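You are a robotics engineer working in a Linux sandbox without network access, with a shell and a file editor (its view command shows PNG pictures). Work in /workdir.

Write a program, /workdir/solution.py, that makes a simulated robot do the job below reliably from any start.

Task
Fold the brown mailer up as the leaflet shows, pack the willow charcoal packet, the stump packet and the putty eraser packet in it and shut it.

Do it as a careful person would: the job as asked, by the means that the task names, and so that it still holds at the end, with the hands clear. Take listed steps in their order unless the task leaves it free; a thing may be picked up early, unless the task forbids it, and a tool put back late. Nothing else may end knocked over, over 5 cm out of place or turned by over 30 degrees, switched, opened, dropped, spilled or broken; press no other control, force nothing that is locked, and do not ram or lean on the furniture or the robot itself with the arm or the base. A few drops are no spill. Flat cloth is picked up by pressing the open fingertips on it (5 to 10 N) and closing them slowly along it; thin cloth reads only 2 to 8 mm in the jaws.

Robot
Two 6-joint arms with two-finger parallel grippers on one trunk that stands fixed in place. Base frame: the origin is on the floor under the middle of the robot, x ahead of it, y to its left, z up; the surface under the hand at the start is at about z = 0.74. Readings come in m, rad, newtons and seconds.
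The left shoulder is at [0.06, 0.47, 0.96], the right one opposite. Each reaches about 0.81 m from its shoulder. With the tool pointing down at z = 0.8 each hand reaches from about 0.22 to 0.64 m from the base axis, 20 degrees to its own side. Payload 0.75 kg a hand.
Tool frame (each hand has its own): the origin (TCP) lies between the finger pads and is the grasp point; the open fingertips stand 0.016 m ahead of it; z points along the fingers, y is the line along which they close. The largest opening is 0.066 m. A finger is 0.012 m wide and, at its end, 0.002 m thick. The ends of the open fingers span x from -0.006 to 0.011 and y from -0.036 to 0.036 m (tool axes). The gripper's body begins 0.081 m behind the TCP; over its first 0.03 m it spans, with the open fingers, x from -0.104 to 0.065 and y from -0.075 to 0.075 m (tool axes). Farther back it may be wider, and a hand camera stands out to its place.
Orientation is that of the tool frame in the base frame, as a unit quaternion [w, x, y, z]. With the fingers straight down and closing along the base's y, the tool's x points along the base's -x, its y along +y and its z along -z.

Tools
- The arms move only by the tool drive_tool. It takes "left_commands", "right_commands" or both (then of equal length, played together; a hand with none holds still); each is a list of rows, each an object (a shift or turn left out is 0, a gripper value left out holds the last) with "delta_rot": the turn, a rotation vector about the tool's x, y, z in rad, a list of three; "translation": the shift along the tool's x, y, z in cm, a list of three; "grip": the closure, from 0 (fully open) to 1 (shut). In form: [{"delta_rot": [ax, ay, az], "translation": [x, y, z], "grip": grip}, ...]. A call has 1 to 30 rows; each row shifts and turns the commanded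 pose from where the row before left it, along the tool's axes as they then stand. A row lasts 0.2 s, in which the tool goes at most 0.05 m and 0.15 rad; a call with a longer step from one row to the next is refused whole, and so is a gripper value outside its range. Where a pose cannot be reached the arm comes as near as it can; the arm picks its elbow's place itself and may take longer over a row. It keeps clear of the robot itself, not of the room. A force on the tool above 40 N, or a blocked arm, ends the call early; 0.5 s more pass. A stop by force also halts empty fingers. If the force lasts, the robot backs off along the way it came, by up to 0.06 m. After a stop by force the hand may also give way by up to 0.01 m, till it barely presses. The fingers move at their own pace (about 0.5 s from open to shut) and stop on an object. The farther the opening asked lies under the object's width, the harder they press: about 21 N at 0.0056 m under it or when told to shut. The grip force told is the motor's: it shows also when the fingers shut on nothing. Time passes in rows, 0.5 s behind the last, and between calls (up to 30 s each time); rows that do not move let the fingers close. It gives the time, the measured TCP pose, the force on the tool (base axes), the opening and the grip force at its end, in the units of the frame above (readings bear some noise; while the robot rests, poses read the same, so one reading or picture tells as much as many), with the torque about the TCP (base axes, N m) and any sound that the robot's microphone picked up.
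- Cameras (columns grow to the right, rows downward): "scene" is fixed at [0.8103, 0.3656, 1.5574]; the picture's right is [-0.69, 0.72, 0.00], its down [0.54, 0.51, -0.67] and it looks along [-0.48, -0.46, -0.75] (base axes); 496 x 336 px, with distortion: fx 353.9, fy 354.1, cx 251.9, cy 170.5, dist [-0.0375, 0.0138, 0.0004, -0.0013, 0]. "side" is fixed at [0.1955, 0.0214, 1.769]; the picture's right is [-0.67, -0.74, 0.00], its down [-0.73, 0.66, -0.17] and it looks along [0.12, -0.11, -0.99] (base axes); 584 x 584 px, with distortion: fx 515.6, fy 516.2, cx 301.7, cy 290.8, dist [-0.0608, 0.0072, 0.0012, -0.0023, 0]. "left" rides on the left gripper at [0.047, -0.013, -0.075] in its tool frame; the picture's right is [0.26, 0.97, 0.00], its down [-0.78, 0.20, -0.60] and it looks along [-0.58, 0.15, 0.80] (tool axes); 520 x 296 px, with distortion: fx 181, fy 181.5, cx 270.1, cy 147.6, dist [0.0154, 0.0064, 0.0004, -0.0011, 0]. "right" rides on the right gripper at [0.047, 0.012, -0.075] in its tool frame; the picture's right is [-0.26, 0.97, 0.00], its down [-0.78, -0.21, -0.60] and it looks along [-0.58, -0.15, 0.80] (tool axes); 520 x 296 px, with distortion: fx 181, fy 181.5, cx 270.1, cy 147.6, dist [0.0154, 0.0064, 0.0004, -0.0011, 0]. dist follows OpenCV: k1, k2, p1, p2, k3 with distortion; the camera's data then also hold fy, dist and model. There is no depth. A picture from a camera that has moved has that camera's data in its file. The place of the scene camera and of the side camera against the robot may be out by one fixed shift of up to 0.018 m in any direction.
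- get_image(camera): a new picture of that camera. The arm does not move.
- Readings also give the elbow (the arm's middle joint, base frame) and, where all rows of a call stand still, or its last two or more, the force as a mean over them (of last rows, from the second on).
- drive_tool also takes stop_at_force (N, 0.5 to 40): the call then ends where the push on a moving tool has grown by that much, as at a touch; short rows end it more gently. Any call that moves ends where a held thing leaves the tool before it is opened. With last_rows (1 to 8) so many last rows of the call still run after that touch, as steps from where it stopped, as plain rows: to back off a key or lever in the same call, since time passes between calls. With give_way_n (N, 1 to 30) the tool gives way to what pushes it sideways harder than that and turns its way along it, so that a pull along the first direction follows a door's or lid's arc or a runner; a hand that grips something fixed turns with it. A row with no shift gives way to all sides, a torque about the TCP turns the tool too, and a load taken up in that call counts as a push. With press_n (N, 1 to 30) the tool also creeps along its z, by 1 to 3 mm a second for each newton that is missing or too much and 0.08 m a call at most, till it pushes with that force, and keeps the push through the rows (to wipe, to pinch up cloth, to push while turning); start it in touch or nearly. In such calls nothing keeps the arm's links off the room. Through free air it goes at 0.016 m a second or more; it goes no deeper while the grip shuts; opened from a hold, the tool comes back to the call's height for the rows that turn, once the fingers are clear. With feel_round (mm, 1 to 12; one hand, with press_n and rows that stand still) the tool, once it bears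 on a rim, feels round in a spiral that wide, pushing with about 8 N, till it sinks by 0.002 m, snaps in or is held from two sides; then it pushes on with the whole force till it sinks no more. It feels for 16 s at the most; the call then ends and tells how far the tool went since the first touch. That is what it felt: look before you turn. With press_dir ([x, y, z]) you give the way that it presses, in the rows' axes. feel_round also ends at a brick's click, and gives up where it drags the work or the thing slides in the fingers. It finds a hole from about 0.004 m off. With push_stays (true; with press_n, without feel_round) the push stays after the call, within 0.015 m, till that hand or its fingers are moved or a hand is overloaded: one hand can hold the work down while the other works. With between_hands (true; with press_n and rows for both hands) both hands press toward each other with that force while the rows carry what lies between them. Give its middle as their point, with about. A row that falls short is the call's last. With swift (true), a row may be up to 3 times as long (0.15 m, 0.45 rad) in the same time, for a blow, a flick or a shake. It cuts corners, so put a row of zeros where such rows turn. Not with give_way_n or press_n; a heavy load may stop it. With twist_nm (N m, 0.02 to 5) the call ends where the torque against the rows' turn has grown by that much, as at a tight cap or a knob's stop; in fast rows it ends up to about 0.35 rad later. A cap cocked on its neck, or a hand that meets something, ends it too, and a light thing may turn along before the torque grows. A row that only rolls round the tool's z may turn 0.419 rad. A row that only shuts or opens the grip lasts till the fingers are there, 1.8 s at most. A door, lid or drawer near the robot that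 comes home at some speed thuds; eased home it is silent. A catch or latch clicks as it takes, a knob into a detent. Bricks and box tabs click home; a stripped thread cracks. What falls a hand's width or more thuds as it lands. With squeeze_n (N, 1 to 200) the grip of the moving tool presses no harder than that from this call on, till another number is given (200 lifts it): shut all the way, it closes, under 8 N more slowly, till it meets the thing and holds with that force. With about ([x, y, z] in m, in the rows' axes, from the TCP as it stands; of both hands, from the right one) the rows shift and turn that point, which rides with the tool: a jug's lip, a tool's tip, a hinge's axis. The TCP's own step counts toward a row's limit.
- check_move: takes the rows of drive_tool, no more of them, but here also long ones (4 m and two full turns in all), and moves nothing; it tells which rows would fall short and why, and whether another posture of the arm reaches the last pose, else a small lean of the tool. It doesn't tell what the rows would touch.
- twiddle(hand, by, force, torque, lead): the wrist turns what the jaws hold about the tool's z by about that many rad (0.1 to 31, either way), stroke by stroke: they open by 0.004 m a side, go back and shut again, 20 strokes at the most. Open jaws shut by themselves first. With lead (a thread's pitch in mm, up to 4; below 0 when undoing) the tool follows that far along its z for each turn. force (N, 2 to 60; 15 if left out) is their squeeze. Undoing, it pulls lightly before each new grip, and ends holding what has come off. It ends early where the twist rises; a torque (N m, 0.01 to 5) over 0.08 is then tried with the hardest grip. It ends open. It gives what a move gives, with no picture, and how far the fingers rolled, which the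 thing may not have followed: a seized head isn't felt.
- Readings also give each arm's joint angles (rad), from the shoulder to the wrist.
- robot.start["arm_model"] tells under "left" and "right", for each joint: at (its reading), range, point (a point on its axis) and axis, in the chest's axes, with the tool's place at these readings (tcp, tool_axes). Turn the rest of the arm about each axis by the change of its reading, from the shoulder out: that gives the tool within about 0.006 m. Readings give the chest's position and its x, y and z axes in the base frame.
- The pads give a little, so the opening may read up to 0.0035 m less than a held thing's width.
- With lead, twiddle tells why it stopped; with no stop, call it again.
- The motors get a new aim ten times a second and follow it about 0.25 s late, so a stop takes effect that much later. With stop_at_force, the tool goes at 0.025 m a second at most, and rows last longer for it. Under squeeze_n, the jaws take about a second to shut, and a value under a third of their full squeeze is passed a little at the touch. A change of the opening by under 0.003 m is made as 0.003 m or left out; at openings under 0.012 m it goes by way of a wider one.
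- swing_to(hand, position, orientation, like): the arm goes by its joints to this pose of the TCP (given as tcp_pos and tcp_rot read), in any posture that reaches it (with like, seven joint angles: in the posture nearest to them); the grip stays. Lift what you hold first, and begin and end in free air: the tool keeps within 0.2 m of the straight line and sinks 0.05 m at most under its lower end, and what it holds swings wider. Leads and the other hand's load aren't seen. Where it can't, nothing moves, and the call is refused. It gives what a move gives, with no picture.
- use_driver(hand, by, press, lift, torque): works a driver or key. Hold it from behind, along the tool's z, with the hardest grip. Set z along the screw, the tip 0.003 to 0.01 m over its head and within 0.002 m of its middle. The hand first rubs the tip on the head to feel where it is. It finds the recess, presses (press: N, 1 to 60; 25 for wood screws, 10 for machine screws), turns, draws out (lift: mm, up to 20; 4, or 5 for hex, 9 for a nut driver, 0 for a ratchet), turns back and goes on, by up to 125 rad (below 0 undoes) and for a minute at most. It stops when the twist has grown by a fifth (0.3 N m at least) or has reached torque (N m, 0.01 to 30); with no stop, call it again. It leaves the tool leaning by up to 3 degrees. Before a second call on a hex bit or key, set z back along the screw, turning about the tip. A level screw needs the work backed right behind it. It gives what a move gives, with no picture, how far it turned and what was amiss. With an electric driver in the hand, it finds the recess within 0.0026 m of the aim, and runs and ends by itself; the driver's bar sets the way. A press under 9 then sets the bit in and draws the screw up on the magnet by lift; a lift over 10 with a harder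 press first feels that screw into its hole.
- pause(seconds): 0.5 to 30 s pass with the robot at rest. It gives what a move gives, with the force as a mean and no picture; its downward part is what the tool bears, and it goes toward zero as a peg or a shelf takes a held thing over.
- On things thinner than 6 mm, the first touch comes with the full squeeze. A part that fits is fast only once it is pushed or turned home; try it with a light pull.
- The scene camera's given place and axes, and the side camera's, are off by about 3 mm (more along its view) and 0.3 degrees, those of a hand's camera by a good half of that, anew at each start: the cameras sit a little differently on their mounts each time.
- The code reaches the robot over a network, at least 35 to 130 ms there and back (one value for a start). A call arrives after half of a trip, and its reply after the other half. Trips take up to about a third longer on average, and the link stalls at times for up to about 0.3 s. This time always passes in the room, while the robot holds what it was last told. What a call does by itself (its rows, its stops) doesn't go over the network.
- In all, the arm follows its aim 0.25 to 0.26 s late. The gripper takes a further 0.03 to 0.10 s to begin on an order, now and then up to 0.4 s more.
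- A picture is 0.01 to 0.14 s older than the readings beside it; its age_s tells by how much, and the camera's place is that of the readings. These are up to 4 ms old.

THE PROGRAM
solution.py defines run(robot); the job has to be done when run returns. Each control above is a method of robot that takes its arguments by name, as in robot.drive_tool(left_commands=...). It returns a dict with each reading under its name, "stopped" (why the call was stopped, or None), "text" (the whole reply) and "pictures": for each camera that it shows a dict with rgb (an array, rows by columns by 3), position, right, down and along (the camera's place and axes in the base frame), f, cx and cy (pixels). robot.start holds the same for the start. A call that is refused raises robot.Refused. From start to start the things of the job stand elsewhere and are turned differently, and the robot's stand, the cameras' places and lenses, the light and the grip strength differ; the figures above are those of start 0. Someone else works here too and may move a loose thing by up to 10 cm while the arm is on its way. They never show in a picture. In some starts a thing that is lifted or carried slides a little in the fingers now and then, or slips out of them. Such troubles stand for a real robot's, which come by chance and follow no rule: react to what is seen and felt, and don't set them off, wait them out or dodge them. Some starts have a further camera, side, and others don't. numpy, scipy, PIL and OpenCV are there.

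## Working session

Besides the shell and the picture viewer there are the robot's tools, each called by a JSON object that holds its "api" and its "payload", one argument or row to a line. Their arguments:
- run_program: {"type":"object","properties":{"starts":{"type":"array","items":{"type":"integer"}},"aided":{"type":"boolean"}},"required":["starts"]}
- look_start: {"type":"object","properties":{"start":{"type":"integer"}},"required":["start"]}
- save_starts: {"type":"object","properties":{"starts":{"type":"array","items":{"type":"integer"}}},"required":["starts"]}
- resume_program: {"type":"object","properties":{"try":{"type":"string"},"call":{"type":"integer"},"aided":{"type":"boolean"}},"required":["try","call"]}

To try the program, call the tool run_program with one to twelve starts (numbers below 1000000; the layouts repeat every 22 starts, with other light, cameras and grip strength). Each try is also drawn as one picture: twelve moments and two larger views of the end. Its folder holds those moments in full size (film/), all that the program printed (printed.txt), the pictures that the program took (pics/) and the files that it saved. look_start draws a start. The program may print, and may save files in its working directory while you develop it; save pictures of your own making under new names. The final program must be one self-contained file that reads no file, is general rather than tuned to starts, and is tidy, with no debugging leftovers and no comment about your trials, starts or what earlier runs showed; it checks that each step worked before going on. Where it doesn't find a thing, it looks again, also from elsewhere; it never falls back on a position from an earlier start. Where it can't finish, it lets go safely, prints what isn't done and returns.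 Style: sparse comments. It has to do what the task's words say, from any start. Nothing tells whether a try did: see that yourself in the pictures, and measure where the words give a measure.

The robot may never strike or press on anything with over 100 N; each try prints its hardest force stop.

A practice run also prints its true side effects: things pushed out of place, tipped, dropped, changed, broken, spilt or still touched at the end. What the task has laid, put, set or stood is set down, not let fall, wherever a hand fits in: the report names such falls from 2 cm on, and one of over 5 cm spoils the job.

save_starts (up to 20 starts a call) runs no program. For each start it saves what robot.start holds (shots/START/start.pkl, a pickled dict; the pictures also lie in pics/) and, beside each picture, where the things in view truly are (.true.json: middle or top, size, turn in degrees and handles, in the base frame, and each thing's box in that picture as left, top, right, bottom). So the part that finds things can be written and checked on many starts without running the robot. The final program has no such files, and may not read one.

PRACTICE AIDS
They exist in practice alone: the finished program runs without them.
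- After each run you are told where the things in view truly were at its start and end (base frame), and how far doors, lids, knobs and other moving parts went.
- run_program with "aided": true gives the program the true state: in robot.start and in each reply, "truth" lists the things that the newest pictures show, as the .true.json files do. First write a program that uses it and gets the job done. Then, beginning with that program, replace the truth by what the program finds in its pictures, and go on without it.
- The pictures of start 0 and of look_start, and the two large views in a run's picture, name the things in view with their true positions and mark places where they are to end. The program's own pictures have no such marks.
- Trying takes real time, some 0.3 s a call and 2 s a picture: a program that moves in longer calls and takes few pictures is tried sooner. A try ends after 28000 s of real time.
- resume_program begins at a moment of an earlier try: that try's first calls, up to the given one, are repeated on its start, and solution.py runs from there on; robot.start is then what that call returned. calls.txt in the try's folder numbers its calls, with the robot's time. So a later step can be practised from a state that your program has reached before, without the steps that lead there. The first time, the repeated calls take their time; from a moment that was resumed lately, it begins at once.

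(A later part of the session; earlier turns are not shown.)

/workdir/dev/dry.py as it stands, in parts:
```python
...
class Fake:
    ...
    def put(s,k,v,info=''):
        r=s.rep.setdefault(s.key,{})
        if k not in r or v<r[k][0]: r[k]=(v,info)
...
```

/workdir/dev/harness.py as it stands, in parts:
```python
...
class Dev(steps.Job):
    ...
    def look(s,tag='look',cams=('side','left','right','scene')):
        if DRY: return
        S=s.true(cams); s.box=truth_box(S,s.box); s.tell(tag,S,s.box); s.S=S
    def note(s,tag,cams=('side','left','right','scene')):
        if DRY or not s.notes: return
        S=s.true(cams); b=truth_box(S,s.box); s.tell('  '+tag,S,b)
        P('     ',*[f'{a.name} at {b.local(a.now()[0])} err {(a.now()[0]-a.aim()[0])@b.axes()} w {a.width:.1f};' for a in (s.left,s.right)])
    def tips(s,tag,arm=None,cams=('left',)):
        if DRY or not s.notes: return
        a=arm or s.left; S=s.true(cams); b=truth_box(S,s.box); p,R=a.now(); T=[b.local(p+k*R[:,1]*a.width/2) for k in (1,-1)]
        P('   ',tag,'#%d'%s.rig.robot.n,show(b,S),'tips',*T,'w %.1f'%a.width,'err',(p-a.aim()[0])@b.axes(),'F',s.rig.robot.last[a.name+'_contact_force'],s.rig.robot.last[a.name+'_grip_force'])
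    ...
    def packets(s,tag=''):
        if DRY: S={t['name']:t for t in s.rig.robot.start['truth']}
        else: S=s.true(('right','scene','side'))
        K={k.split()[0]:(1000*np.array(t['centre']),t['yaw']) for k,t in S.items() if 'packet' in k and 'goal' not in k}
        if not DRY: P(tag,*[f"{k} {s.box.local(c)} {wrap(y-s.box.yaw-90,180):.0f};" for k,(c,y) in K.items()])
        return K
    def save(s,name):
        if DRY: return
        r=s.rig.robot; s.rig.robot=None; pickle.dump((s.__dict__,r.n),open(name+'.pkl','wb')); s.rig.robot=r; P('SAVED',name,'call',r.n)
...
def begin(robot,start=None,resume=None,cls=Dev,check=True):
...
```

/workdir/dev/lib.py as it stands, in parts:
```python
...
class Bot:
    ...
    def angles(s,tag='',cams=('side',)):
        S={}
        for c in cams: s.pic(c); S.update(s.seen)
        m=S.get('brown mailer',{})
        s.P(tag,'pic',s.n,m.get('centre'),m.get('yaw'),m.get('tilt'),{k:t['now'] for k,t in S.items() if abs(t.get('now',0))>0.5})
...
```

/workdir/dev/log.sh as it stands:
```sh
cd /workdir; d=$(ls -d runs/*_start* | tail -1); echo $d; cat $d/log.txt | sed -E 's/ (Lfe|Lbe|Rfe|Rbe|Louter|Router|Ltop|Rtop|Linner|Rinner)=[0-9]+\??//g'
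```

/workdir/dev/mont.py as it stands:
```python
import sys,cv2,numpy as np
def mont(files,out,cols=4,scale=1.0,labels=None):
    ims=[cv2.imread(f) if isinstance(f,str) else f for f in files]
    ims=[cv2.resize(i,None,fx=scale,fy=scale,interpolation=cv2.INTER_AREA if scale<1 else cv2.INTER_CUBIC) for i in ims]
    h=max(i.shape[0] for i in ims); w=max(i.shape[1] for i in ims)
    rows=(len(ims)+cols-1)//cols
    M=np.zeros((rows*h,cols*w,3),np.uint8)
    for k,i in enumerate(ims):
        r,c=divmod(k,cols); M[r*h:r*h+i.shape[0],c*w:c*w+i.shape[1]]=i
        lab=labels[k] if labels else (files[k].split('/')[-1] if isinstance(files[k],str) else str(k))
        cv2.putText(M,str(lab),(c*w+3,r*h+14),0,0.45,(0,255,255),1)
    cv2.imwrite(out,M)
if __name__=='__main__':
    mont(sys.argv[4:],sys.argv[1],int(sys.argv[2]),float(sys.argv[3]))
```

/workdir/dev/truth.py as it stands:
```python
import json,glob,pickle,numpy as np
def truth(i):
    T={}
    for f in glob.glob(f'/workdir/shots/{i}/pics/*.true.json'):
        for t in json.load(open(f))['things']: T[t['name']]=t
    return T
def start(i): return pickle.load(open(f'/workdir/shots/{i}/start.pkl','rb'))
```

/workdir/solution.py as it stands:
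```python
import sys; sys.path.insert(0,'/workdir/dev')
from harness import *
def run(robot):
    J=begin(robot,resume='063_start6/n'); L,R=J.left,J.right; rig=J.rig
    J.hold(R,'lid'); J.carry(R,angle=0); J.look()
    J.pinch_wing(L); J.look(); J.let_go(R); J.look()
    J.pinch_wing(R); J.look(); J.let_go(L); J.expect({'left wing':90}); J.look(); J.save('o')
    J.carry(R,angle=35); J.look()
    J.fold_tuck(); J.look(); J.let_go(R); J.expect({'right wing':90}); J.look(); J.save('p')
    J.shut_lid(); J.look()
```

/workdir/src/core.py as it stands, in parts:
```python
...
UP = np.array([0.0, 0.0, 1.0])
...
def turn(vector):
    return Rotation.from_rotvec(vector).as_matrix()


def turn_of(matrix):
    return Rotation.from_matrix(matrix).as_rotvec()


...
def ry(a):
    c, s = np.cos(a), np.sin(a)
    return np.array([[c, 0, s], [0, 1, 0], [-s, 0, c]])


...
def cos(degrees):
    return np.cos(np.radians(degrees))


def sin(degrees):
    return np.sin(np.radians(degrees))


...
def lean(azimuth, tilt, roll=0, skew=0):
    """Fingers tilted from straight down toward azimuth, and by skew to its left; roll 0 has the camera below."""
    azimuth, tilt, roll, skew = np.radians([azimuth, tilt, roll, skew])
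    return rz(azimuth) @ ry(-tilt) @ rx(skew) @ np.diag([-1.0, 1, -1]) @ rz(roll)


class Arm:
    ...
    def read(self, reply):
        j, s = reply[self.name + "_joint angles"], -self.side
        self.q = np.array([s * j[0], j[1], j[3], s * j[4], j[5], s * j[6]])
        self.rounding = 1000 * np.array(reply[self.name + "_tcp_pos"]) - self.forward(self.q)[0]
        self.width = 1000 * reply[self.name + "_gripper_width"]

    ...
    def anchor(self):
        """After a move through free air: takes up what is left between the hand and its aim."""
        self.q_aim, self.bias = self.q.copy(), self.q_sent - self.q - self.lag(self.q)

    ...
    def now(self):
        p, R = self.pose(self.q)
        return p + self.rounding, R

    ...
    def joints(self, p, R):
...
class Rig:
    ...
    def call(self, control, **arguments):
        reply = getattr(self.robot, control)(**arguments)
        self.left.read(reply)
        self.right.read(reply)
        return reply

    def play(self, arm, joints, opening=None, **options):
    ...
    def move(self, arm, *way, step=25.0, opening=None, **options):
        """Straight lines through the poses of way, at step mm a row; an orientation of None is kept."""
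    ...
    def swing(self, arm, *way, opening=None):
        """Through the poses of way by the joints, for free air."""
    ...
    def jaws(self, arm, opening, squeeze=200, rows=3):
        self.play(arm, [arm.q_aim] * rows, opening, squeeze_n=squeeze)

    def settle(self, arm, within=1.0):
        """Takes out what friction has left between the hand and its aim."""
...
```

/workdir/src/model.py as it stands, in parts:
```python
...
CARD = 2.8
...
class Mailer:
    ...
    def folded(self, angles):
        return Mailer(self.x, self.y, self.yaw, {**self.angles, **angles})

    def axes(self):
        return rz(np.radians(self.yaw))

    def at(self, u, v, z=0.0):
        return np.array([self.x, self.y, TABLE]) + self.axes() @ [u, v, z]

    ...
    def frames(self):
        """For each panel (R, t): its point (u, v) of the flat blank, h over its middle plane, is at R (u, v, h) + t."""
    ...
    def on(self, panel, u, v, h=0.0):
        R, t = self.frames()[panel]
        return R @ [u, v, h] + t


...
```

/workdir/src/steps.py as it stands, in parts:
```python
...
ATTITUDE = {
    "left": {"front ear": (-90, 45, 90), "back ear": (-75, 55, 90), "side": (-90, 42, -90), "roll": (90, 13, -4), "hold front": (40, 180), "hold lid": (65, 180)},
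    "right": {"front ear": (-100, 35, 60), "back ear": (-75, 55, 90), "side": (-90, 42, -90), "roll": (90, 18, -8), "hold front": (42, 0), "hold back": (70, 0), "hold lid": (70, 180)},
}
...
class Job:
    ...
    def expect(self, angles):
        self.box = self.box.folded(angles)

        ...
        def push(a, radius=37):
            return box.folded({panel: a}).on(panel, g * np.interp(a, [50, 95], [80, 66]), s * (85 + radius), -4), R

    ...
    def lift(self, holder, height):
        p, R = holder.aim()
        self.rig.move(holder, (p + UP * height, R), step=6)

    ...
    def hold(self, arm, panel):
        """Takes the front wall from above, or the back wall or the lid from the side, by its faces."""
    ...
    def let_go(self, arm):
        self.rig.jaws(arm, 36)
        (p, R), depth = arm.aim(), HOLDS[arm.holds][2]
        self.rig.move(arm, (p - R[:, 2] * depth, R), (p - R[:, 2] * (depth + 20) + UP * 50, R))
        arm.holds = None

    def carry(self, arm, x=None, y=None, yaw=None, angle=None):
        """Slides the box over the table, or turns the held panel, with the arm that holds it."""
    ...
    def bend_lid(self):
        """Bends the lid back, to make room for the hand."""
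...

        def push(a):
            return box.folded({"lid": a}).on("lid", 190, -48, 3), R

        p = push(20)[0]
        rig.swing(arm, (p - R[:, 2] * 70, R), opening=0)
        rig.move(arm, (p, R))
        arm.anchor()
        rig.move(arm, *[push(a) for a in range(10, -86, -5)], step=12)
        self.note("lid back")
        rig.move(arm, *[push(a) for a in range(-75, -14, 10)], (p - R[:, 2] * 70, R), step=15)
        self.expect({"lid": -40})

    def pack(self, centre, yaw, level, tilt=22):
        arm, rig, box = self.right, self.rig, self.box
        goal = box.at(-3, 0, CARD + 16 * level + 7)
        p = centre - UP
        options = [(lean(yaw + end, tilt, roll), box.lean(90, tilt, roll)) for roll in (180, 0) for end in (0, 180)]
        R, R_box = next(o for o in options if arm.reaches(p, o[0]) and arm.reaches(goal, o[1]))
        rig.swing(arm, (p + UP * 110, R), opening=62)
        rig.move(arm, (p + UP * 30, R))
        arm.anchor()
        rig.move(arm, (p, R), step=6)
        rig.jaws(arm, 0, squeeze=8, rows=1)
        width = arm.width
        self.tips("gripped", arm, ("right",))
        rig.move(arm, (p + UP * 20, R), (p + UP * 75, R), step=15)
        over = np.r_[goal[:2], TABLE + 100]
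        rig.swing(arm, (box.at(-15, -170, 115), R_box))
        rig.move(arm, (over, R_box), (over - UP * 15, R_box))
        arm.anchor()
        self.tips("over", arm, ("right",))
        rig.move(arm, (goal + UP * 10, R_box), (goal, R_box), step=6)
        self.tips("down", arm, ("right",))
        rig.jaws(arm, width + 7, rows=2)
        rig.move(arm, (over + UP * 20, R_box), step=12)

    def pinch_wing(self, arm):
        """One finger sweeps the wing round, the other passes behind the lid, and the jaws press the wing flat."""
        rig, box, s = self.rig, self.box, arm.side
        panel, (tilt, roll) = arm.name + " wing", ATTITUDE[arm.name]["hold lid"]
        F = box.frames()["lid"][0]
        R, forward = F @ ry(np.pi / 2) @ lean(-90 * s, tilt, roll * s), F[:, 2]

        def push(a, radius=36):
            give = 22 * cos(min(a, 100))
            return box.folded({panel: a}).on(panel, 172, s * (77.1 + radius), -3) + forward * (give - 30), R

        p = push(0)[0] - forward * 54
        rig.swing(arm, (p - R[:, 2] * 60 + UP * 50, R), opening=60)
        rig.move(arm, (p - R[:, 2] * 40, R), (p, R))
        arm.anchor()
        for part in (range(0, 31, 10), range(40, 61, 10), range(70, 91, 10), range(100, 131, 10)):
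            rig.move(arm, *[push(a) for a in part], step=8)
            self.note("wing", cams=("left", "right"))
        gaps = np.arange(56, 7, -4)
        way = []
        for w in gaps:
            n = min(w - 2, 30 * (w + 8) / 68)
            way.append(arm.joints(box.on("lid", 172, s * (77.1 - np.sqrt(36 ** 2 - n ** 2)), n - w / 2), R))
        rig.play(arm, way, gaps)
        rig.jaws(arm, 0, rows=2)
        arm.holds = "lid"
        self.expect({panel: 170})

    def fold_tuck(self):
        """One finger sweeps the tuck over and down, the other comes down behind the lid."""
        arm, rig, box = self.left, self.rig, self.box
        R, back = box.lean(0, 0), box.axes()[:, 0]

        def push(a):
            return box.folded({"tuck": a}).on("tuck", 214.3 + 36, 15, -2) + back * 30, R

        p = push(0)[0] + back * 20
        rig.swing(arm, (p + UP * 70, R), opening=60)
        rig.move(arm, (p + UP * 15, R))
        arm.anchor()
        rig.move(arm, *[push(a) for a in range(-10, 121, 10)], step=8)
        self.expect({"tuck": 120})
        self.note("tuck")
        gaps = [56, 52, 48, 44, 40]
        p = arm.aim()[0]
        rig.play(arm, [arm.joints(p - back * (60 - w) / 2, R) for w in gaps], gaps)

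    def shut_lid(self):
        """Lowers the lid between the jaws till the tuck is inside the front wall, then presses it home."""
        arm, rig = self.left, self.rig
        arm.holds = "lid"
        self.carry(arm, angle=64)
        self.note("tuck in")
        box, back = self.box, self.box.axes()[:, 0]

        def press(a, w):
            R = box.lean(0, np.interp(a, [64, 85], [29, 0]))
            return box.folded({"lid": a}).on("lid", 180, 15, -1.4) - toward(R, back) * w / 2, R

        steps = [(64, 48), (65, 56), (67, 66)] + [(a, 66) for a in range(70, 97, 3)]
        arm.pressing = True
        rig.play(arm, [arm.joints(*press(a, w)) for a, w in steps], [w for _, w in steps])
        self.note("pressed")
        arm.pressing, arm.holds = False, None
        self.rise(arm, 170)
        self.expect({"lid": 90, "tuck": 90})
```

```bash
cd /workdir; sh dev/log.sh
```

```text
runs/065_start6
look #628 t875 (371 107 -6.7) front=89 back=90 lid=-2 z 0.742 tilt 0
  wing #636 t884 (359 110 -2.8) front=89? back=91 lid=-2 Lwing=22 z 0.742 tilt 1
      left at [ 72.5 108.7 123. ] err [5.3 4.2 1. ] w 59.3; right at [ 50.9 -49.2 123.6] err [-9.2  4.2  1.7] w 2.0;
  wing #640 t885 (360 108 -2.4) front=89? back=91 lid=-3 Lwing=33 z 0.742 tilt 1
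      left at [ 68.3 104.4 123.4] err [ 7.9 10.7  1.2] w 59.3; right at [ 50.8 -49.1 123.6] err [-8.4  3.5  1.7] w 2.0;
  wing #644 t887 (363 106 -2.8) front=89? back=91 lid=-3 Lwing=53 z 0.742 tilt 1
      left at [ 70.6  91.3 121.4] err [10.6 13.2 -0.6] w 59.3; right at [ 51.  -48.9 123.5] err [-5.3  1.3  1.6] w 2.0;
```

```bash
cd /workdir; python3 - <<'E'
s=open('src/steps.py').read()
a=s.index('        def push(a, radius=36):\n            give'); b=s.index('        gaps = np.arange(56, 7, -4)')
s=s[:a]+'''        def push(a, radius=40):
            give = 30 * cos(min(a, 100)) * forward - 9 * s * sin(a) * F[:, 1]
            return box.folded({panel: a}).on(panel, 172, s * (77.1 + radius), -3) + give - forward * 30, R

        p = push(0)[0] - forward * 58
        rig.swing(arm, (p - R[:, 2] * 60 + UP * 50, R), opening=60)
        rig.move(arm, (p - R[:, 2] * 40, R), (p, R))
        arm.anchor()
        holder = self.right if s > 0 else self.left
        R0 = holder.now()[1]
        for part in (range(0, 31, 10), range(40, 61, 10), range(70, 91, 10), range(100, 131, 10)):
            rig.move(arm, *[push(a) for a in part], step=8)
            self.note("wing %s" % np.degrees(turn_of(holder.now()[1] @ R0.T)), cams=("left", "right"))
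'''+s[b:]
open('src/steps.py','w').write(s)
E
python3 dev/dry.py 6 | grep -i -E "wing |error"
```

```text
6 pinch_wing  | rail>left wing 14 [ 51.  42. 122.] | touches left wing,lid
7 pinch_wing  | rail>right wing 11 [ 51. -42. 122.] | touches right wing,lid
```

{"api": "resume_program", "payload": {
  "try": "063_start6",
  "call": 614,
  "aided": true
}}

```text
start 6: the program crashed; ended at 940 s after 124 calls; force stops 0; side effects: mailer lid is still touched; picture: runs/066_start6/film.png
truly, at the start (base frame, m): brown mailer middle [0.311, 0.045, 0.741], turned -90.0 degrees; willow charcoal packet middle [0.506, -0.397, 0.766], turned -151.0 degrees; brown mailer inside top [0.315, 0.045, 0.743], turned -90.0 degrees; stump packet middle [0.464, -0.323, 0.766], turned -151.0 degrees; putty eraser packet middle [0.422, -0.249, 0.766], turned -151.0 degrees; brown mailer front wall middle [0.229, 0.045, 0.741], turned to 0.0 degrees (shut 90.0, open 0.0); brown mailer right front ear middle [0.23, -0.063, 0.741], turned to -0.0 degrees (shut 90.0, open 0.0); brown mailer right outer wall middle [0.311, -0.075, 0.741], turned to -0.0 degrees (shut 90.0, open 0.0); brown mailer right wall top middle [0.311, -0.11, 0.741], turned to -0.0 degrees (shut 90.0, open 0.0); brown mailer back wall middle [0.395, 0.044, 0.741], turned to -0.0 degrees (shut 90.0, open 0.0); brown mailer right back ear middle [0.393, -0.063, 0.741], turned to 0.0 degrees (shut 90.0, open 0.0); brown mailer right inner wall middle [0.311, -0.144, 0.741], turned to -0.0 degrees (shut 90.0, open 0.0); brown mailer left front ear middle [0.23, 0.152, 0.741], turned to -0.0 degrees (shut 90.0, open 0.0); brown mailer left outer wall middle [0.311, 0.165, 0.741], turned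 to -0.0 degrees (shut 90.0, open 0.0); brown mailer left back ear middle [0.393, 0.152, 0.741], turned to 0.0 degrees (shut 90.0, open 0.0); brown mailer lid middle [0.476, 0.044, 0.741], turned to -0.0 degrees (shut 90.0, open 0.0)
truly, at the end (base frame, m): brown mailer middle [0.378, 0.104, 0.741], turned -97.0 degrees; brown mailer lid middle [0.382, 0.104, 0.823], turned to 66.7 degrees (shut 90.0, open 0.0); brown mailer tuck flap middle [0.31, 0.113, 0.852], turned to 0.1 degrees (shut 90.0, open 0.0); brown mailer left wall top middle [0.388, 0.189, 0.804], turned to 94.7 degrees (shut 90.0, open 0.0); brown mailer front wall middle [0.327, 0.111, 0.773], turned to 89.5 degrees (shut 90.0, open 0.0); brown mailer right lid wing middle [0.365, 0.034, 0.802], turned to 103.3 degrees (shut 90.0, open 0.0); brown mailer back wall middle [0.429, 0.098, 0.773], turned to 91.2 degrees (shut 90.0, open 0.0); brown mailer right wall top middle [0.368, 0.02, 0.805], turned to 88.8 degrees (shut 90.0, open 0.0); brown mailer right inner wall middle [0.368, 0.024, 0.774], turned to 90.5 degrees (shut 90.0, open 0.0); brown mailer right outer wall middle [0.367, 0.017, 0.773], turned to 89.6 degrees (shut 90.0, open 0.0); goods board middle [0.464, -0.323, 0.749], turned -151.0 degrees; leaflet middle [0.731, -0.117, 0.873], turned -88.0 degrees
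truly, parts that move: brown mailer front wall turns from 90 (shut) to 0 (open) degrees: 0 at the start, 0 to 89.5 on the way, 89.5 at the end; brown mailer right front ear turns from 90 (shut) to 0 (open) degrees: -0 at the start, -0 to -0 on the way, -0 at the end; brown mailer right outer wall turns from 90 (shut) to 0 (open) degrees: -0 at the start, -0 to 89.6 on the way, 89.6 at the end; brown mailer right wall top turns from 90 (shut) to 0 (open) degrees: -0 at the start, -0 to 88.8 on the way, 88.8 at the end; brown mailer back wall turns from 90 (shut) to 0 (open) degrees: -0 at the start, -0 to 91.2 on the way, 91.2 at the end; brown mailer right back ear turns from 90 (shut) to 0 (open) degrees: 0 at the start, 0 to 89.4 on the way, 89.4 at the end; brown mailer right inner wall turns from 90 (shut) to 0 (open) degrees: -0 at the start, -0 to 90.5 on the way, 90.5 at the end; brown mailer left front ear turns from 90 (shut) to 0 (open) degrees: -0 at the start, -0 to 89.5 on the way, 89.4 at the end
Traceback (most recent call last):
  File "solution.py", line 10, in run
    J.shut_lid(); J.look()
    ~~~~~~~~~~^^
  File "/workdir/src/steps.py", line 372, in shut_lid
    rig.play(arm, [arm.joints(*press(a, w)) for a, w in steps], [w for _, w in steps])
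    ~~~~~~~~^^^^^^^^^^^^^^^^^^^^^^^^^^^^^^^^^^^^^^^^^^^^^^^^^^^^^^^^^^^^^^^^^^^^^^^^^^
  File "/workdir/src/core.py", line 164, in play
    reply = self.call("drive_tool", **{arm.name + "_commands": rows}, **options)
  File "/workdir/src/core.py", line 155, in call
    reply = getattr(self.robot, control)(**arguments)
  File "/workdir/dev/harness.py", line 28, in f
    o=getattr(s.r,name)(**k); s.n+=1
Refused: row 1 steps farther than a row can; nothing moved
```

```bash
cd /workdir; sh dev/log.sh
```

```text
runs/066_start6
look #628 t875 (370 107 -6.5) front=89 back=90 lid=-2 z 0.742 tilt 0
  wing [-0.1 -0.8  1.4] #636 t884 (356 109 -1.8) front=89? back=91 lid=-2 Lwing=25 z 0.742 tilt 0
      left at [ 68.9 111.3 123.1] err [7.2 8.1 0.9] w 59.3; right at [ 50.4 -48.5 123.9] err [-11.6   5.6   2. ] w 2.0;
  wing [-0.1 -0.8  0.9] #640 t885 (360 107 -2.3) front=89? back=91 lid=-2 Lwing=57 z 0.742 tilt 0
      left at [ 56.9  97.6 123.2] err [6.2 8.  0.8] w 59.3; right at [ 51.1 -48.8 123.8] err [-7.1  2.5  1.9] w 2.0;
  wing [-0.1 -0.4  0.2] #644 t887 (369 105 -5.2) front=89? back=91 lid=-3 Lwing=97 z 0.742 tilt 1
      left at [ 47.8  78.1 120.1] err [ 2.4  6.3 -2.1] w 59.7; right at [ 50.9 -48.7 123.9] err [-1.6 -1.2  2. ] w 2.0;
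  wing [-0.1 -0.1 -0.3] #648 t889 (372 105 -6.5) front=89? back=91 lid=-3 Lwing=138 z 0.742 tilt 1
      left at [ 53.8  54.  119.3] err [ 1.   5.5 -2.5] w 59.7; right at [ 50.7 -48.5 124.4] err [ 0.8 -2.1  2.5] w 2.0;
look #656 t894 (373 105 -6.6) front=89? back=91 lid=-3 Lwing=172 z 0.742 tilt 1
look #664 t898 (373 102 -4.9) front=89 back=91 lid=-4 Lwing=172 z 0.743 tilt 1
  wing [ 0.  -0.5 -0.8] #672 t904 (368 100 -7.1) front=89? back=91 lid=-4 Lwing=172 Rwing=36 z 0.742 tilt 1
      left at [ 49.3  46.5 119.7] err [-2.1 -2.6 -2.2] w 6.2; right at [  61.3 -109.6  122.5] err [12.4 -4.8 -0.1] w 59.7;
  wing [ 0.  -0.4 -0.4] #676 t906 (370 103 -6.7) front=89? back=91 lid=-4 Lwing=172 Rwing=63 z 0.742 tilt 1
      left at [ 49.6  46.5 119.5] err [-0.   0.3 -2.4] w 6.2; right at [ 49.8 -95.8 122.7] err [ 8.9 -4.8 -0.1] w 59.7;
  wing [ 0.1 -0.   0.2] #680 t907 (374 104 -5.4) front=89? back=91 lid=-4 Lwing=172 Rwing=96 z 0.742 tilt 1
      left at [ 49.6  46.2 119.5] err [ 2.1  3.2 -2.5] w 6.2; right at [ 48.6 -75.9 121.3] err [ 5.1 -2.9 -1. ] w 60.1;
  wing [0.  0.1 0.5] #684 t909 (376 104 -4.1) front=89? back=91 lid=-5 Lwing=172 Rwing=137 z 0.742 tilt 1
      left at [ 49.9  46.8 119.7] err [ 3.6  4.4 -2.2] w 6.2; right at [ 53.4 -49.7 121. ] err [ 0.8 -0.3 -0.7] w 60.1;
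look #692 t914 (376 102 -3.5) front=89? back=91 lid=-5 Lwing=172 Rwing=172 z 0.742 tilt 1
look #700 t918 (379 106 -6.5) front=89 back=91 lid=-6 Lwing=104 Rwing=172 z 0.743 tilt 1
SAVED o call 700
look #706 t921 (378 105 -8.0) front=90 back=91 lid=35 Lwing=103 Rwing=172 z 0.742 tilt 0
  tuck #716 t931 (390 99 -11.1) front=90 back=91 lid=49 Lwing=103 Rwing=172 z 0.741 tilt 0
      left at [ -6.1  17.9 119.2] err [ 2.7 -0.3  6.3] w 60.1; right at [  6.  -44.6  99.1] err [ 4.9 -5.  -6.4] w 7.8;
look #722 t933 (384 103 -10.2) front=90 back=91 lid=47 Lwing=103? Rwing=172 z 0.741 tilt 0
look #730 t937 (378 104 -6.9) front=90 back=91 lid=46 Lwing=103? Rwing=103 z 0.742 tilt 0
SAVED p call 730
  tuck in #736 t940 (378 104 -7.0) front=90 back=91 lid=67 Lwing=103? Rwing=103 z 0.741 tilt 0
      left at [-15.   17.2  95.8] err [2.3 1.7 2.6] w 40.2; right at [ -10.1 -154.6  190.6] err [1.  1.3 0.8] w 36.3;
```

```bash
cd /workdir
python3 - <<'E'
s=open('src/steps.py').read()
a=s.index('        def push(a):\n            return box.folded({"tuck": a})'); b=s.index('        self.expect({"tuck": 120})')
s=s[:a]+'''        def push(a):
            F, t = box.folded({"tuck": a}).frames()["tuck"]
            grip, give = box.on("lid", 172, 15), turn(-box.axes()[:, 1] * np.radians(11 + 14 * cos(a)))
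            return grip + give @ (F @ [214.3 + 42, 15, 6] + t - grip) + back * 30, R

        p = box.on("tuck", 214.3 + 42, 15, -30) + back * 30
        rig.swing(arm, (p + UP * 70, R), opening=60)
        rig.move(arm, (p, R))
        arm.anchor()
        for part in (range(0, 31, 10), range(40, 61, 10), range(70, 91, 10), range(100, 121, 10)):
            rig.move(arm, *[push(a) for a in part], step=8)
            self.note("tuck", cams=("left", "right"))
'''+s[b:].replace('        self.note("tuck")\n','')
s=s.replace('''        steps = [(64, 48)''','''        rig.move(arm, press(64, 40), step=8)
        steps = [(64, 48)''')
open('src/steps.py','w').write(s)
E
cat > solution.py <<'E'
import sys; sys.path.insert(0,'/workdir/dev')
from harness import *
def run(robot):
    J=begin(robot,resume='066_start6/o'); L,R=J.left,J.right; rig=J.rig
    J.carry(R,angle=22); J.look()
    J.fold_tuck(); J.look(); J.let_go(R); J.expect({'right wing':90}); J.look(); J.save('p')
    if J.box.angles['tuck']>100: J.shut_lid(); J.look(); rig.call('pause',seconds=20); J.look()
E
python3 dev/dry.py 6
```

```text
5 carry  |  | touches lid,right wing
6 fold_tuck  | -q4 15 ; far 7 ; rail>tuck 12 [ 15.  15. 119.]; cam>tuck 3 [ 15.  15. 119.] | touches tuck,lid,right wing
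6 let_go  |  | touches tuck
7 shut_lid/carry  |  | touches lid,tuck
7 shut_lid  |  | touches lid,tuck,left wing,left inner,left top
7 shut_lid/rise  |  | touches left inner,left top,lid
time 29
```

{"api": "resume_program", "payload": {
  "try": "066_start6",
  "call": 700,
  "aided": true
}}

```text
start 6: the program crashed; ended at 933 s after 20 calls; force stops 0; side effects: mailer lid is still touched; mailer right dust is still touched; mailer does not stay where it was left; willow pack does not stay where it was left; putty pack does not stay where it was left; stump pack does not stay where it was left; picture: runs/067_start6/film.png
truly, at the start (base frame, m): brown mailer middle [0.311, 0.045, 0.741], turned -90.0 degrees; willow charcoal packet middle [0.506, -0.397, 0.766], turned -151.0 degrees; brown mailer inside top [0.315, 0.045, 0.743], turned -90.0 degrees; stump packet middle [0.464, -0.323, 0.766], turned -151.0 degrees; putty eraser packet middle [0.422, -0.249, 0.766], turned -151.0 degrees; brown mailer front wall middle [0.229, 0.045, 0.741], turned to 0.0 degrees (shut 90.0, open 0.0); brown mailer right front ear middle [0.23, -0.063, 0.741], turned to -0.0 degrees (shut 90.0, open 0.0); brown mailer right outer wall middle [0.311, -0.075, 0.741], turned to -0.0 degrees (shut 90.0, open 0.0); brown mailer right wall top middle [0.311, -0.11, 0.741], turned to -0.0 degrees (shut 90.0, open 0.0); brown mailer back wall middle [0.395, 0.044, 0.741], turned to -0.0 degrees (shut 90.0, open 0.0); brown mailer right back ear middle [0.393, -0.063, 0.741], turned to 0.0 degrees (shut 90.0, open 0.0); brown mailer right inner wall middle [0.311, -0.144, 0.741], turned to -0.0 degrees (shut 90.0, open 0.0); brown mailer left front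 ear middle [0.23, 0.152, 0.741], turned to -0.0 degrees (shut 90.0, open 0.0); brown mailer left outer wall middle [0.311, 0.165, 0.741], turned to -0.0 degrees (shut 90.0, open 0.0); brown mailer left back ear middle [0.393, 0.152, 0.741], turned to 0.0 degrees (shut 90.0, open 0.0); brown mailer lid middle [0.476, 0.044, 0.741], turned to -0.0 degrees (shut 90.0, open 0.0)
truly, at the end (base frame, m): brown mailer middle [0.381, 0.099, 0.742], turned -96.0 degrees; willow charcoal packet middle [0.373, 0.107, 0.751], turned 85.0 degrees; brown mailer inside top [0.385, 0.099, 0.743], turned -96.0 degrees; stump packet middle [0.376, 0.1, 0.767], turned 85.0 degrees; putty eraser packet middle [0.376, 0.1, 0.783], turned 85.0 degrees; brown mailer right lid wing middle [0.397, 0.043, 0.845], turned to 172.0 degrees (shut 90.0, open 0.0); brown mailer tuck flap middle [0.365, 0.101, 0.913], turned to 1.3 degrees (shut 90.0, open 0.0); brown mailer right wall top middle [0.372, 0.014, 0.805], turned to 88.8 degrees (shut 90.0, open 0.0); brown mailer lid middle [0.406, 0.096, 0.847], turned to 31.0 degrees (shut 90.0, open 0.0); brown mailer right inner wall middle [0.372, 0.018, 0.774], turned to 90.5 degrees (shut 90.0, open 0.0); brown mailer right outer wall middle [0.371, 0.011, 0.773], turned to 89.6 degrees (shut 90.0, open 0.0); brown mailer left lid wing middle [0.394, 0.17, 0.835], turned to 103.4 degrees (shut 90.0, open 0.0); brown mailer back wall middle [0.432, 0.094, 0.773], turned to 90.4 degrees (shut 90.0, open 0.0); brown mailer front wall middle [0.329, 0.105, 0.773], turned to 89.5 degrees (shut 90.0, open 0.0); brown mailer left wall top middle [0.39, 0.184, 0.804], turned to 94.8 degrees (shut 90.0, open 0.0); brown mailer left inner wall middle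 [0.389, 0.18, 0.773], turned to 84.5 degrees (shut 90.0, open 0.0)
truly, parts that move: brown mailer front wall turns from 90 (shut) to 0 (open) degrees: 0 at the start, 0 to 89.5 on the way, 89.5 at the end; brown mailer right front ear turns from 90 (shut) to 0 (open) degrees: -0 at the start, -0 to -0 on the way, -0 at the end; brown mailer right outer wall turns from 90 (shut) to 0 (open) degrees: -0 at the start, -0 to 89.6 on the way, 89.6 at the end; brown mailer right wall top turns from 90 (shut) to 0 (open) degrees: -0 at the start, -0 to 88.8 on the way, 88.8 at the end; brown mailer back wall turns from 90 (shut) to 0 (open) degrees: -0 at the start, -0 to 91.2 on the way, 90.4 at the end; brown mailer right back ear turns from 90 (shut) to 0 (open) degrees: 0 at the start, 0 to 89.5 on the way, 89.5 at the end; brown mailer right inner wall turns from 90 (shut) to 0 (open) degrees: -0 at the start, -0 to 90.5 on the way, 90.5 at the end; brown mailer left front ear turns from 90 (shut) to 0 (open) degrees: -0 at the start, -0 to -0 on the way, -0 at the end
Traceback (most recent call last):
  File "solution.py", line 6, in run
    J.fold_tuck(); J.look(); J.let_go(R); J.expect({'right wing':90}); J.look(); J.save('p')
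    ~~~~~~~~~~~^^
  File "/workdir/src/steps.py", line 354, in fold_tuck
    rig.move(arm, *[push(a) for a in part], step=8)
    ~~~~~~~~^^^^^^^^^^^^^^^^^^^^^^^^^^^^^^^^^^^^^^^
  File "/workdir/src/core.py", line 181, in move
    self.play(arm, joints, opening, **options)
    ~~~~~~~~~^^^^^^^^^^^^^^^^^^^^^^^^^^^^^^^^^
  File "/workdir/src/core.py", line 168, in play
    raise Trouble(f"the {arm.name} arm was held up: {reply['stopped']}")
core.Trouble: the left arm was held up: None
```

```bash
cd /workdir; sh dev/log.sh
```

```text
runs/067_start6
look #706 t921 (378 105 -7.9) front=89 back=91 lid=22 Lwing=103 Rwing=172 z 0.743 tilt 1
  tuck #714 t930 (365 110 -5.4) front=90 back=91 lid=25 Lwing=103 Rwing=172 z 0.743 tilt 1
      left at [ 10.5  15.5 156.1] err [10.1  4.   4.6] w 60.1; right at [ 22.7 -44.1 116. ] err [-11.1   4.1   2.6] w 6.2;
  tuck #718 t932 (368 106 -5.3) front=90 back=91 lid=28 Lwing=103 Rwing=172 z 0.742 tilt 0
      left at [  9.1  13.9 150.8] err [ 8.  -1.5 14.8] w 59.7; right at [ 22.1 -44.5 111.9] err [-7.5 -0.4 -1.6] w 6.6;
```

```bash
cd /workdir; ls runs/067_start6/pics/*.png | tail -8; python3 dev/mont.py v/a.png 2 1.2 $(ls runs/067_start6/pics/*_left.png | tail -2) $(ls runs/067_start6/pics/*_right.png | tail -2)
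```

```text
runs/067_start6/pics/762_side.png
runs/067_start6/pics/763_left.png
runs/067_start6/pics/764_right.png
runs/067_start6/pics/765_scene.png
runs/067_start6/pics/772_left.png
runs/067_start6/pics/773_right.png
runs/067_start6/pics/776_left.png
runs/067_start6/pics/777_right.png
```

View /workdir/v/a.png

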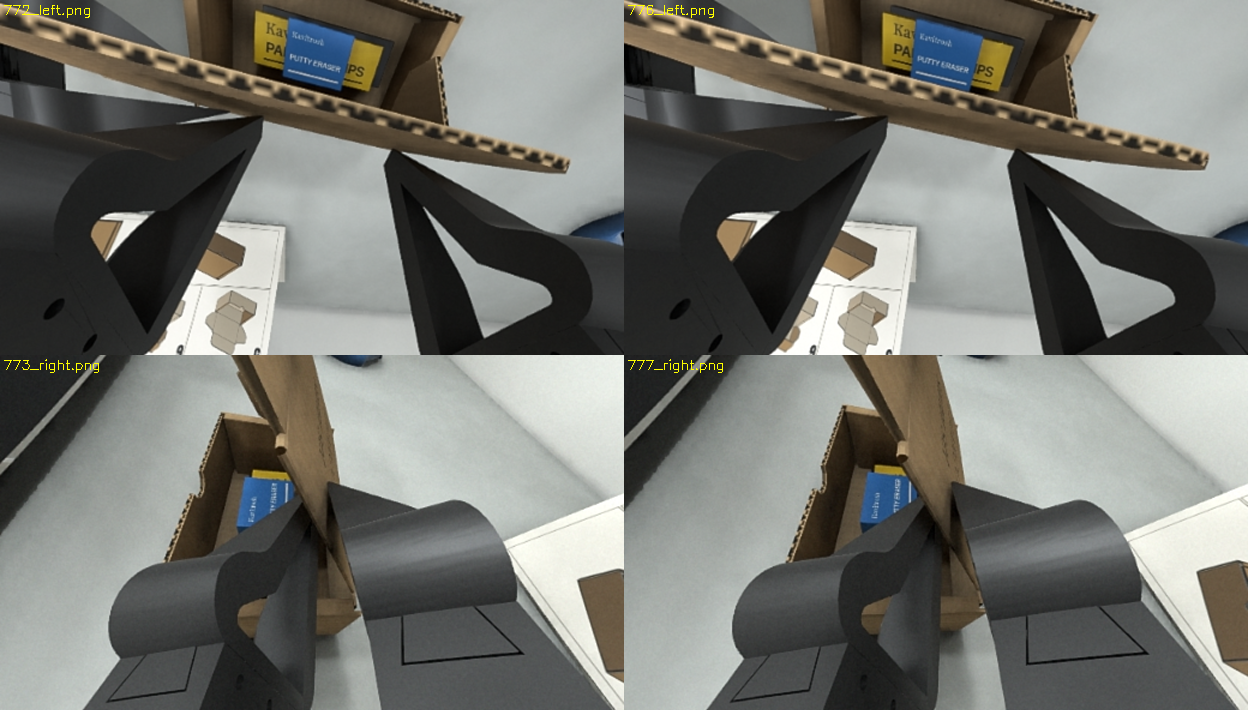

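```bash
cd /workdir; python3 - <<'E'
s=open('src/steps.py').read()
s=s.replace('R, back = box.lean(0, 0), box.axes()[:, 0]','R, back = box.lean(-90, 0), box.axes()[:, 0]')
s=s.replace('R = box.lean(0, np.interp(a, [64, 85], [29, 0]))','R = box.lean(-90, 0, 0, np.interp(a, [64, 85], [29, 0]))')
s=s.replace('np.radians(11 + 14 * cos(a))','np.radians(7 + 10 * cos(a))')
open('src/steps.py','w').write(s)
E
sed -i 's/angle=22/angle=28/' solution.py; python3 dev/dry.py 6
```

```text
5 carry  |  | touches lid,right wing
6 fold_tuck  | hand 11 [ 16.  15. 111.]; -q4 20 ; cam>tuck 5 [  9.  15. 113.]; rail>tuck 10 [ 16.  15. 111.] | touches tuck,lid
6 let_go  | hand 15 [ 15. -45. 110.] | touches tuck
7 shut_lid/carry  |  | touches lid,tuck
7 shut_lid  |  | touches lid,tuck
7 shut_lid/rise  |  | touches lid
time 30
```

{"api": "resume_program", "payload": {
  "try": "066_start6",
  "call": 700,
  "aided": true
}}

```text
start 6: the program ran to its end; ended at 973 s after 65 calls; force stops 0; side effects: none; picture: runs/068_start6/film.png
truly, at the start (base frame, m): brown mailer middle [0.311, 0.045, 0.741], turned -90.0 degrees; willow charcoal packet middle [0.506, -0.397, 0.766], turned -151.0 degrees; brown mailer inside top [0.315, 0.045, 0.743], turned -90.0 degrees; stump packet middle [0.464, -0.323, 0.766], turned -151.0 degrees; putty eraser packet middle [0.422, -0.249, 0.766], turned -151.0 degrees; brown mailer front wall middle [0.229, 0.045, 0.741], turned to 0.0 degrees (shut 90.0, open 0.0); brown mailer right front ear middle [0.23, -0.063, 0.741], turned to -0.0 degrees (shut 90.0, open 0.0); brown mailer right outer wall middle [0.311, -0.075, 0.741], turned to -0.0 degrees (shut 90.0, open 0.0); brown mailer right wall top middle [0.311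, -0.11, 0.741], turned to -0.0 degrees (shut 90.0, open 0.0); brown mailer back wall middle [0.395, 0.044, 0.741], turned to -0.0 degrees (shut 90.0, open 0.0); brown mailer right back ear middle [0.393, -0.063, 0.741], turned to 0.0 degrees (shut 90.0, open 0.0); brown mailer right inner wall middle [0.311, -0.144, 0.741], turned to -0.0 degrees (shut 90.0, open 0.0); brown mailer left front ear middle [0.23, 0.152, 0.741], turned to -0.0 degrees (shut 90.0, open 0.0); brown mailer left outer wall middle [0.311, 0.165, 0.741], turned to -0.0 degrees (shut 90.0, open 0.0); brown mailer left back ear middle [0.393, 0.152, 0.741], turned to 0.0 degrees (shut 90.0, open 0.0); brown mailer lid middle [0.476, 0.044, 0.741], turned to -0.0 degrees (shut 90.0, open 0.0)
truly, at the end (base frame, m): brown mailer middle [0.393, 0.103, 0.741], turned -97.0 degrees; brown mailer lid middle [0.394, 0.103, 0.811], turned to 81.6 degrees (shut 90.0, open 0.0); brown mailer tuck flap middle [0.345, 0.11, 0.79], turned to 96.9 degrees (shut 90.0, open 0.0); brown mailer left wall top middle [0.404, 0.188, 0.804], turned to 94.7 degrees (shut 90.0, open 0.0); brown mailer front wall middle [0.342, 0.11, 0.773], turned to 89.2 degrees (shut 90.0, open 0.0); brown mailer right wall top middle [0.382, 0.019, 0.805], turned to 88.8 degrees (shut 90.0, open 0.0); brown mailer left lid wing middle [0.401, 0.175, 0.789], turned to 103.4 degrees (shut 90.0, open 0.0); brown mailer right lid wing middle [0.382, 0.033, 0.789], turned to 103.2 degrees (shut 90.0, open 0.0); brown mailer left inner wall middle [0.404, 0.184, 0.773], turned to 84.6 degrees (shut 90.0, open 0.0); brown mailer back wall middle [0.444, 0.097, 0.773], turned to 90.6 degrees (shut 90.0, open 0.0); brown mailer right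 outer wall middle [0.382, 0.016, 0.773], turned to 89.6 degrees (shut 90.0, open 0.0); goods board middle [0.464, -0.323, 0.749], turned -151.0 degrees; leaflet middle [0.731, -0.117, 0.873], turned -88.0 degrees
truly, parts that move: brown mailer front wall turns from 90 (shut) to 0 (open) degrees: 0 at the start, 0 to 89.5 on the way, 89.2 at the end; brown mailer right front ear turns from 90 (shut) to 0 (open) degrees: -0 at the start, -0 to 89.4 on the way, 89.4 at the end; brown mailer right outer wall turns from 90 (shut) to 0 (open) degrees: -0 at the start, -0 to 89.6 on the way, 89.6 at the end; brown mailer right wall top turns from 90 (shut) to 0 (open) degrees: -0 at the start, -0 to 88.8 on the way, 88.8 at the end; brown mailer back wall turns from 90 (shut) to 0 (open) degrees: -0 at the start, -0 to 91.2 on the way, 90.6 at the end; brown mailer right back ear turns from 90 (shut) to 0 (open) degrees: 0 at the start, 0 to 0 on the way, 0 at the end; brown mailer right inner wall turns from 90 (shut) to 0 (open) degrees: -0 at the start, -0 to 90.5 on the way, 90.5 at the end; brown mailer left front ear turns from 90 (shut) to 0 (open) degrees: -0 at the start, -0 to 89.4 on the way, 89.4 at the end
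```

```bash
cd /workdir; sh dev/log.sh
```

```text
runs/068_start6
look #706 t921 (378 104 -7.9) front=90 back=91 lid=28 Lwing=103 Rwing=172 z 0.742 tilt 0
  tuck #714 t932 (374 106 -6.8) front=90 back=91 lid=38 tuck=22 Lwing=103 Rwing=172 z 0.741 tilt 0
      left at [ -9.2  15.1 158.9] err [6.6 1.  8.9] w 60.1; right at [ 13.4 -44.4 105.8] err [-6.3 -0.4 -4.2] w 7.0;
  tuck #718 t933 (376 105 -7.1) front=90 back=91 lid=39 tuck=55 Lwing=103 Rwing=172 z 0.742 tilt 0
      left at [-12.1  14.  139.8] err [ 1.5 -0.7  7.1] w 60.5; right at [ 12.9 -44.3 105.8] err [-5.4 -1.2 -4.2] w 7.4;
  tuck #722 t935 (379 103 -7.5) front=90 back=91 lid=38 tuck=92 Lwing=103 Rwing=172 z 0.742 tilt 0
      left at [ -4.9  13.6 124.7] err [-0.8 -2.   5.3] w 60.5; right at [ 14.  -44.3 106.3] err [-1.7 -2.3 -3.7] w 7.0;
  tuck #726 t936 (384 102 -9.7) front=90 back=90 lid=36 tuck=115 Lwing=103 Rwing=172 z 0.742 tilt 0
      left at [  5.5  13.  117.1] err [-2.7 -3.9  5.8] w 60.8; right at [ 16.  -44.4 107.5] err [ 4.2 -4.  -2.5] w 6.6;
look #732 t938 (390 100 -12.1) front=90 back=91 lid=35 tuck=115 Lwing=103 Rwing=172 z 0.741 tilt 0
look #740 t942 (390 101 -11.9) front=90 back=91 lid=35 tuck=115 Lwing=103? Rwing=103 z 0.741 tilt 0
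SAVED p call 740
  tuck in #746 t945 (400 101 -8.9) front=90 back=91 lid=66 tuck=105 Lwing=103? Rwing=103 z 0.741 tilt 0
      left at [-31.1  13.6  82.5] err [ 1.5 -2.2  6.1] w 38.2; right at [ -17.8 -154.7  199.3] err [0.5 0.9 2.4] w 35.5;
  pressed #754 t949 (394 102 -7.8) front=89 back=91 lid=82 tuck=97 Lwing=104 Rwing=103 z 0.741 tilt 0
      left at [-45.8  17.4  73.1] err [ 4.9  0.6 13.1] w 65.5; right at [ -14.9 -155.4  199.3] err [0.4 0.3 2.4] w 35.5;
look #760 t952 (393 103 -7.5) front=89 back=91 lid=82 tuck=97 Lwing=103 Rwing=103 z 0.741 tilt 0
look #765 t973 (393 103 -7.5) front=89 back=91 lid=82 tuck=97 Lwing=103 Rwing=103 z 0.741 tilt 0
```

```bash
cd /workdir
python3 - <<'E'
s=open('src/steps.py').read()
a=s.index('    def pinch_wing(self, arm):'); b=s.index('    def fold_tuck(self):')
s=s[:a]+'''    def fold_wing(self, arm, keep=False):
        """One finger sweeps the wing round while the other passes behind the lid; with keep, the jaws then hold both."""
        rig, box, s = self.rig, self.box, arm.side
        panel, (tilt, roll) = arm.name + " wing", ATTITUDE[arm.name]["hold lid"]
        F = box.frames()["lid"][0]
        R, forward = F @ ry(np.pi / 2) @ lean(-90 * s, tilt, roll * s), F[:, 2]

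        def push(a):
            give = 30 * cos(min(a, 100)) * forward - 9 * s * sin(a) * F[:, 1]
            return box.folded({panel: a}).on(panel, 172, s * 117, -3) + give - forward * 30, R

        p = push(0)[0] - forward * 58
        rig.swing(arm, (p - R[:, 2] * 60 + UP * 50, R), opening=60)
        rig.move(arm, (p - R[:, 2] * 40, R), (p, R))
        arm.anchor()
        rig.move(arm, *[push(a) for a in range(0, 131, 10)], step=8)
        if keep:
            gaps = np.arange(56, 7, -4)
            heights = np.minimum(gaps - 2, (gaps + 8) * 30 / 68)
            rig.play(arm, [arm.joints(box.on("lid", 172, s * (77 - np.sqrt(36 ** 2 - n ** 2)), n - w / 2), R)
                           for w, n in zip(gaps, heights)], gaps)
            rig.jaws(arm, 0, rows=2)
            arm.holds = "lid"
            self.expect({panel: 172})
        else:
            rig.move(arm, push(143), step=8)
            rig.call("pause", seconds=30)
            self.note("wing")
            p = push(90)[0] + F[:, 1] * s * 40
            rig.move(arm, push(125), push(110), (p, R), (p - R[:, 2] * 40 + UP * 50, R), step=12)
            self.expect({panel: 90})

'''+s[b:]
s=s.replace('''        for part in (range(0, 31, 10), range(40, 61, 10), range(70, 91, 10), range(100, 121, 10)):
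            rig.move(arm, *[push(a) for a in part], step=8)
            self.note("tuck", cams=("left", "right"))
''','''        rig.move(arm, *[push(a) for a in range(0, 121, 10)], step=8)
''')
s=s.replace('goal = box.at(-3, 0, CARD','goal = box.at(-3, 5, CARD').replace('''        self.tips("down", arm, ("right",))
''','''        rig.settle(arm, 2)
        self.tips("down", arm, ("right",))
''').replace('''        self.tips("gripped", arm, ("right",))
''','').replace('''        self.tips("over", arm, ("right",))
''','')
open('src/steps.py','w').write(s)
E
cat > solution.py <<'E'
import sys; sys.path.insert(0,'/workdir/dev')
from harness import *
def run(robot):
    J=begin(robot,resume='062_start6/m'); L,R=J.left,J.right; rig=J.rig
    J.hold(L,'front'); J.carry(L,360,100,-5); J.lift(L,-4); J.look()
    J.bend_lid(); J.look()
    K=J.packets()
    for i,k in enumerate(('willow','stump','putty')):
        J.pack(*K[k],i)
    J.packets(); J.let_go(L); J.look(); J.save('n')
    J.hold(L,'lid'); J.carry(L,angle=0); J.look()
    J.fold_wing(R,True); J.let_go(L); J.look()
    J.fold_wing(L); J.look(); J.save('o')
    J.carry(R,angle=28); J.look()
    J.fold_tuck(); J.look(); J.let_go(R); J.expect({'right wing':100}); J.look(); J.save('p')
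    if J.box.angles['tuck']>100: J.shut_lid(); J.look(); rig.call('pause',seconds=20); J.look()
E
python3 dev/dry.py 6
```

```text
5 hold  |  | touches left top,left inner,left outer,front
5 carry  | rail>left wing 15 [-28.  68.  46.] | touches left inner,left front ear,left outer,left top,front
5 lift  |  | touches front,left inner,left front ear,left top,left outer
6 bend_lid  | rail>tuck 1 [124. -48.  86.]; cam>right wing 1 [124. -48.  86.]; motor>tuck 2 [126. -48.  80.]; rail>lid 1 [124. -48.  86.]; rail>right wing 2 [127. -48.  73.]; cam>lid 2 [127. -48.  73.] | touches lid,tuck,right wing
9 pack  | board 0 [ 189. -482.   31.]; rail>lid 2 [-3.  5. 10.] | touches lid,right wing
10 let_go  |  | touches left inner,left front ear,left top,left outer
11 hold  |  | touches lid,left wing
11 carry  |  | touches left wing,lid
12 fold_wing  | board 19 [ 113. -117.  121.]; rail>tuck 1 [  4. -26. 119.]; cam>tuck 1 [  9. -40. 123.]; rail>right wing 12 [ 50. -42. 122.] | touches lid,tuck,right wing
13 fold_wing  | rail>left wing 14 [ 61.  42. 122.] | touches left wing
14 carry  |  | touches lid,right wing
15 fold_tuck  | hand 8 [ 14.  15. 113.]; cam>tuck 2 [ 12.  15. 115.]; rail>tuck 9 [ 18.  15. 113.] | touches tuck,lid
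15 let_go  | hand 11 [ 24. -42. 114.] | touches tuck
16 shut_lid/carry  |  | touches lid,tuck
16 shut_lid  |  | touches lid,tuck
16 shut_lid/rise  |  | touches lid
time 166
```

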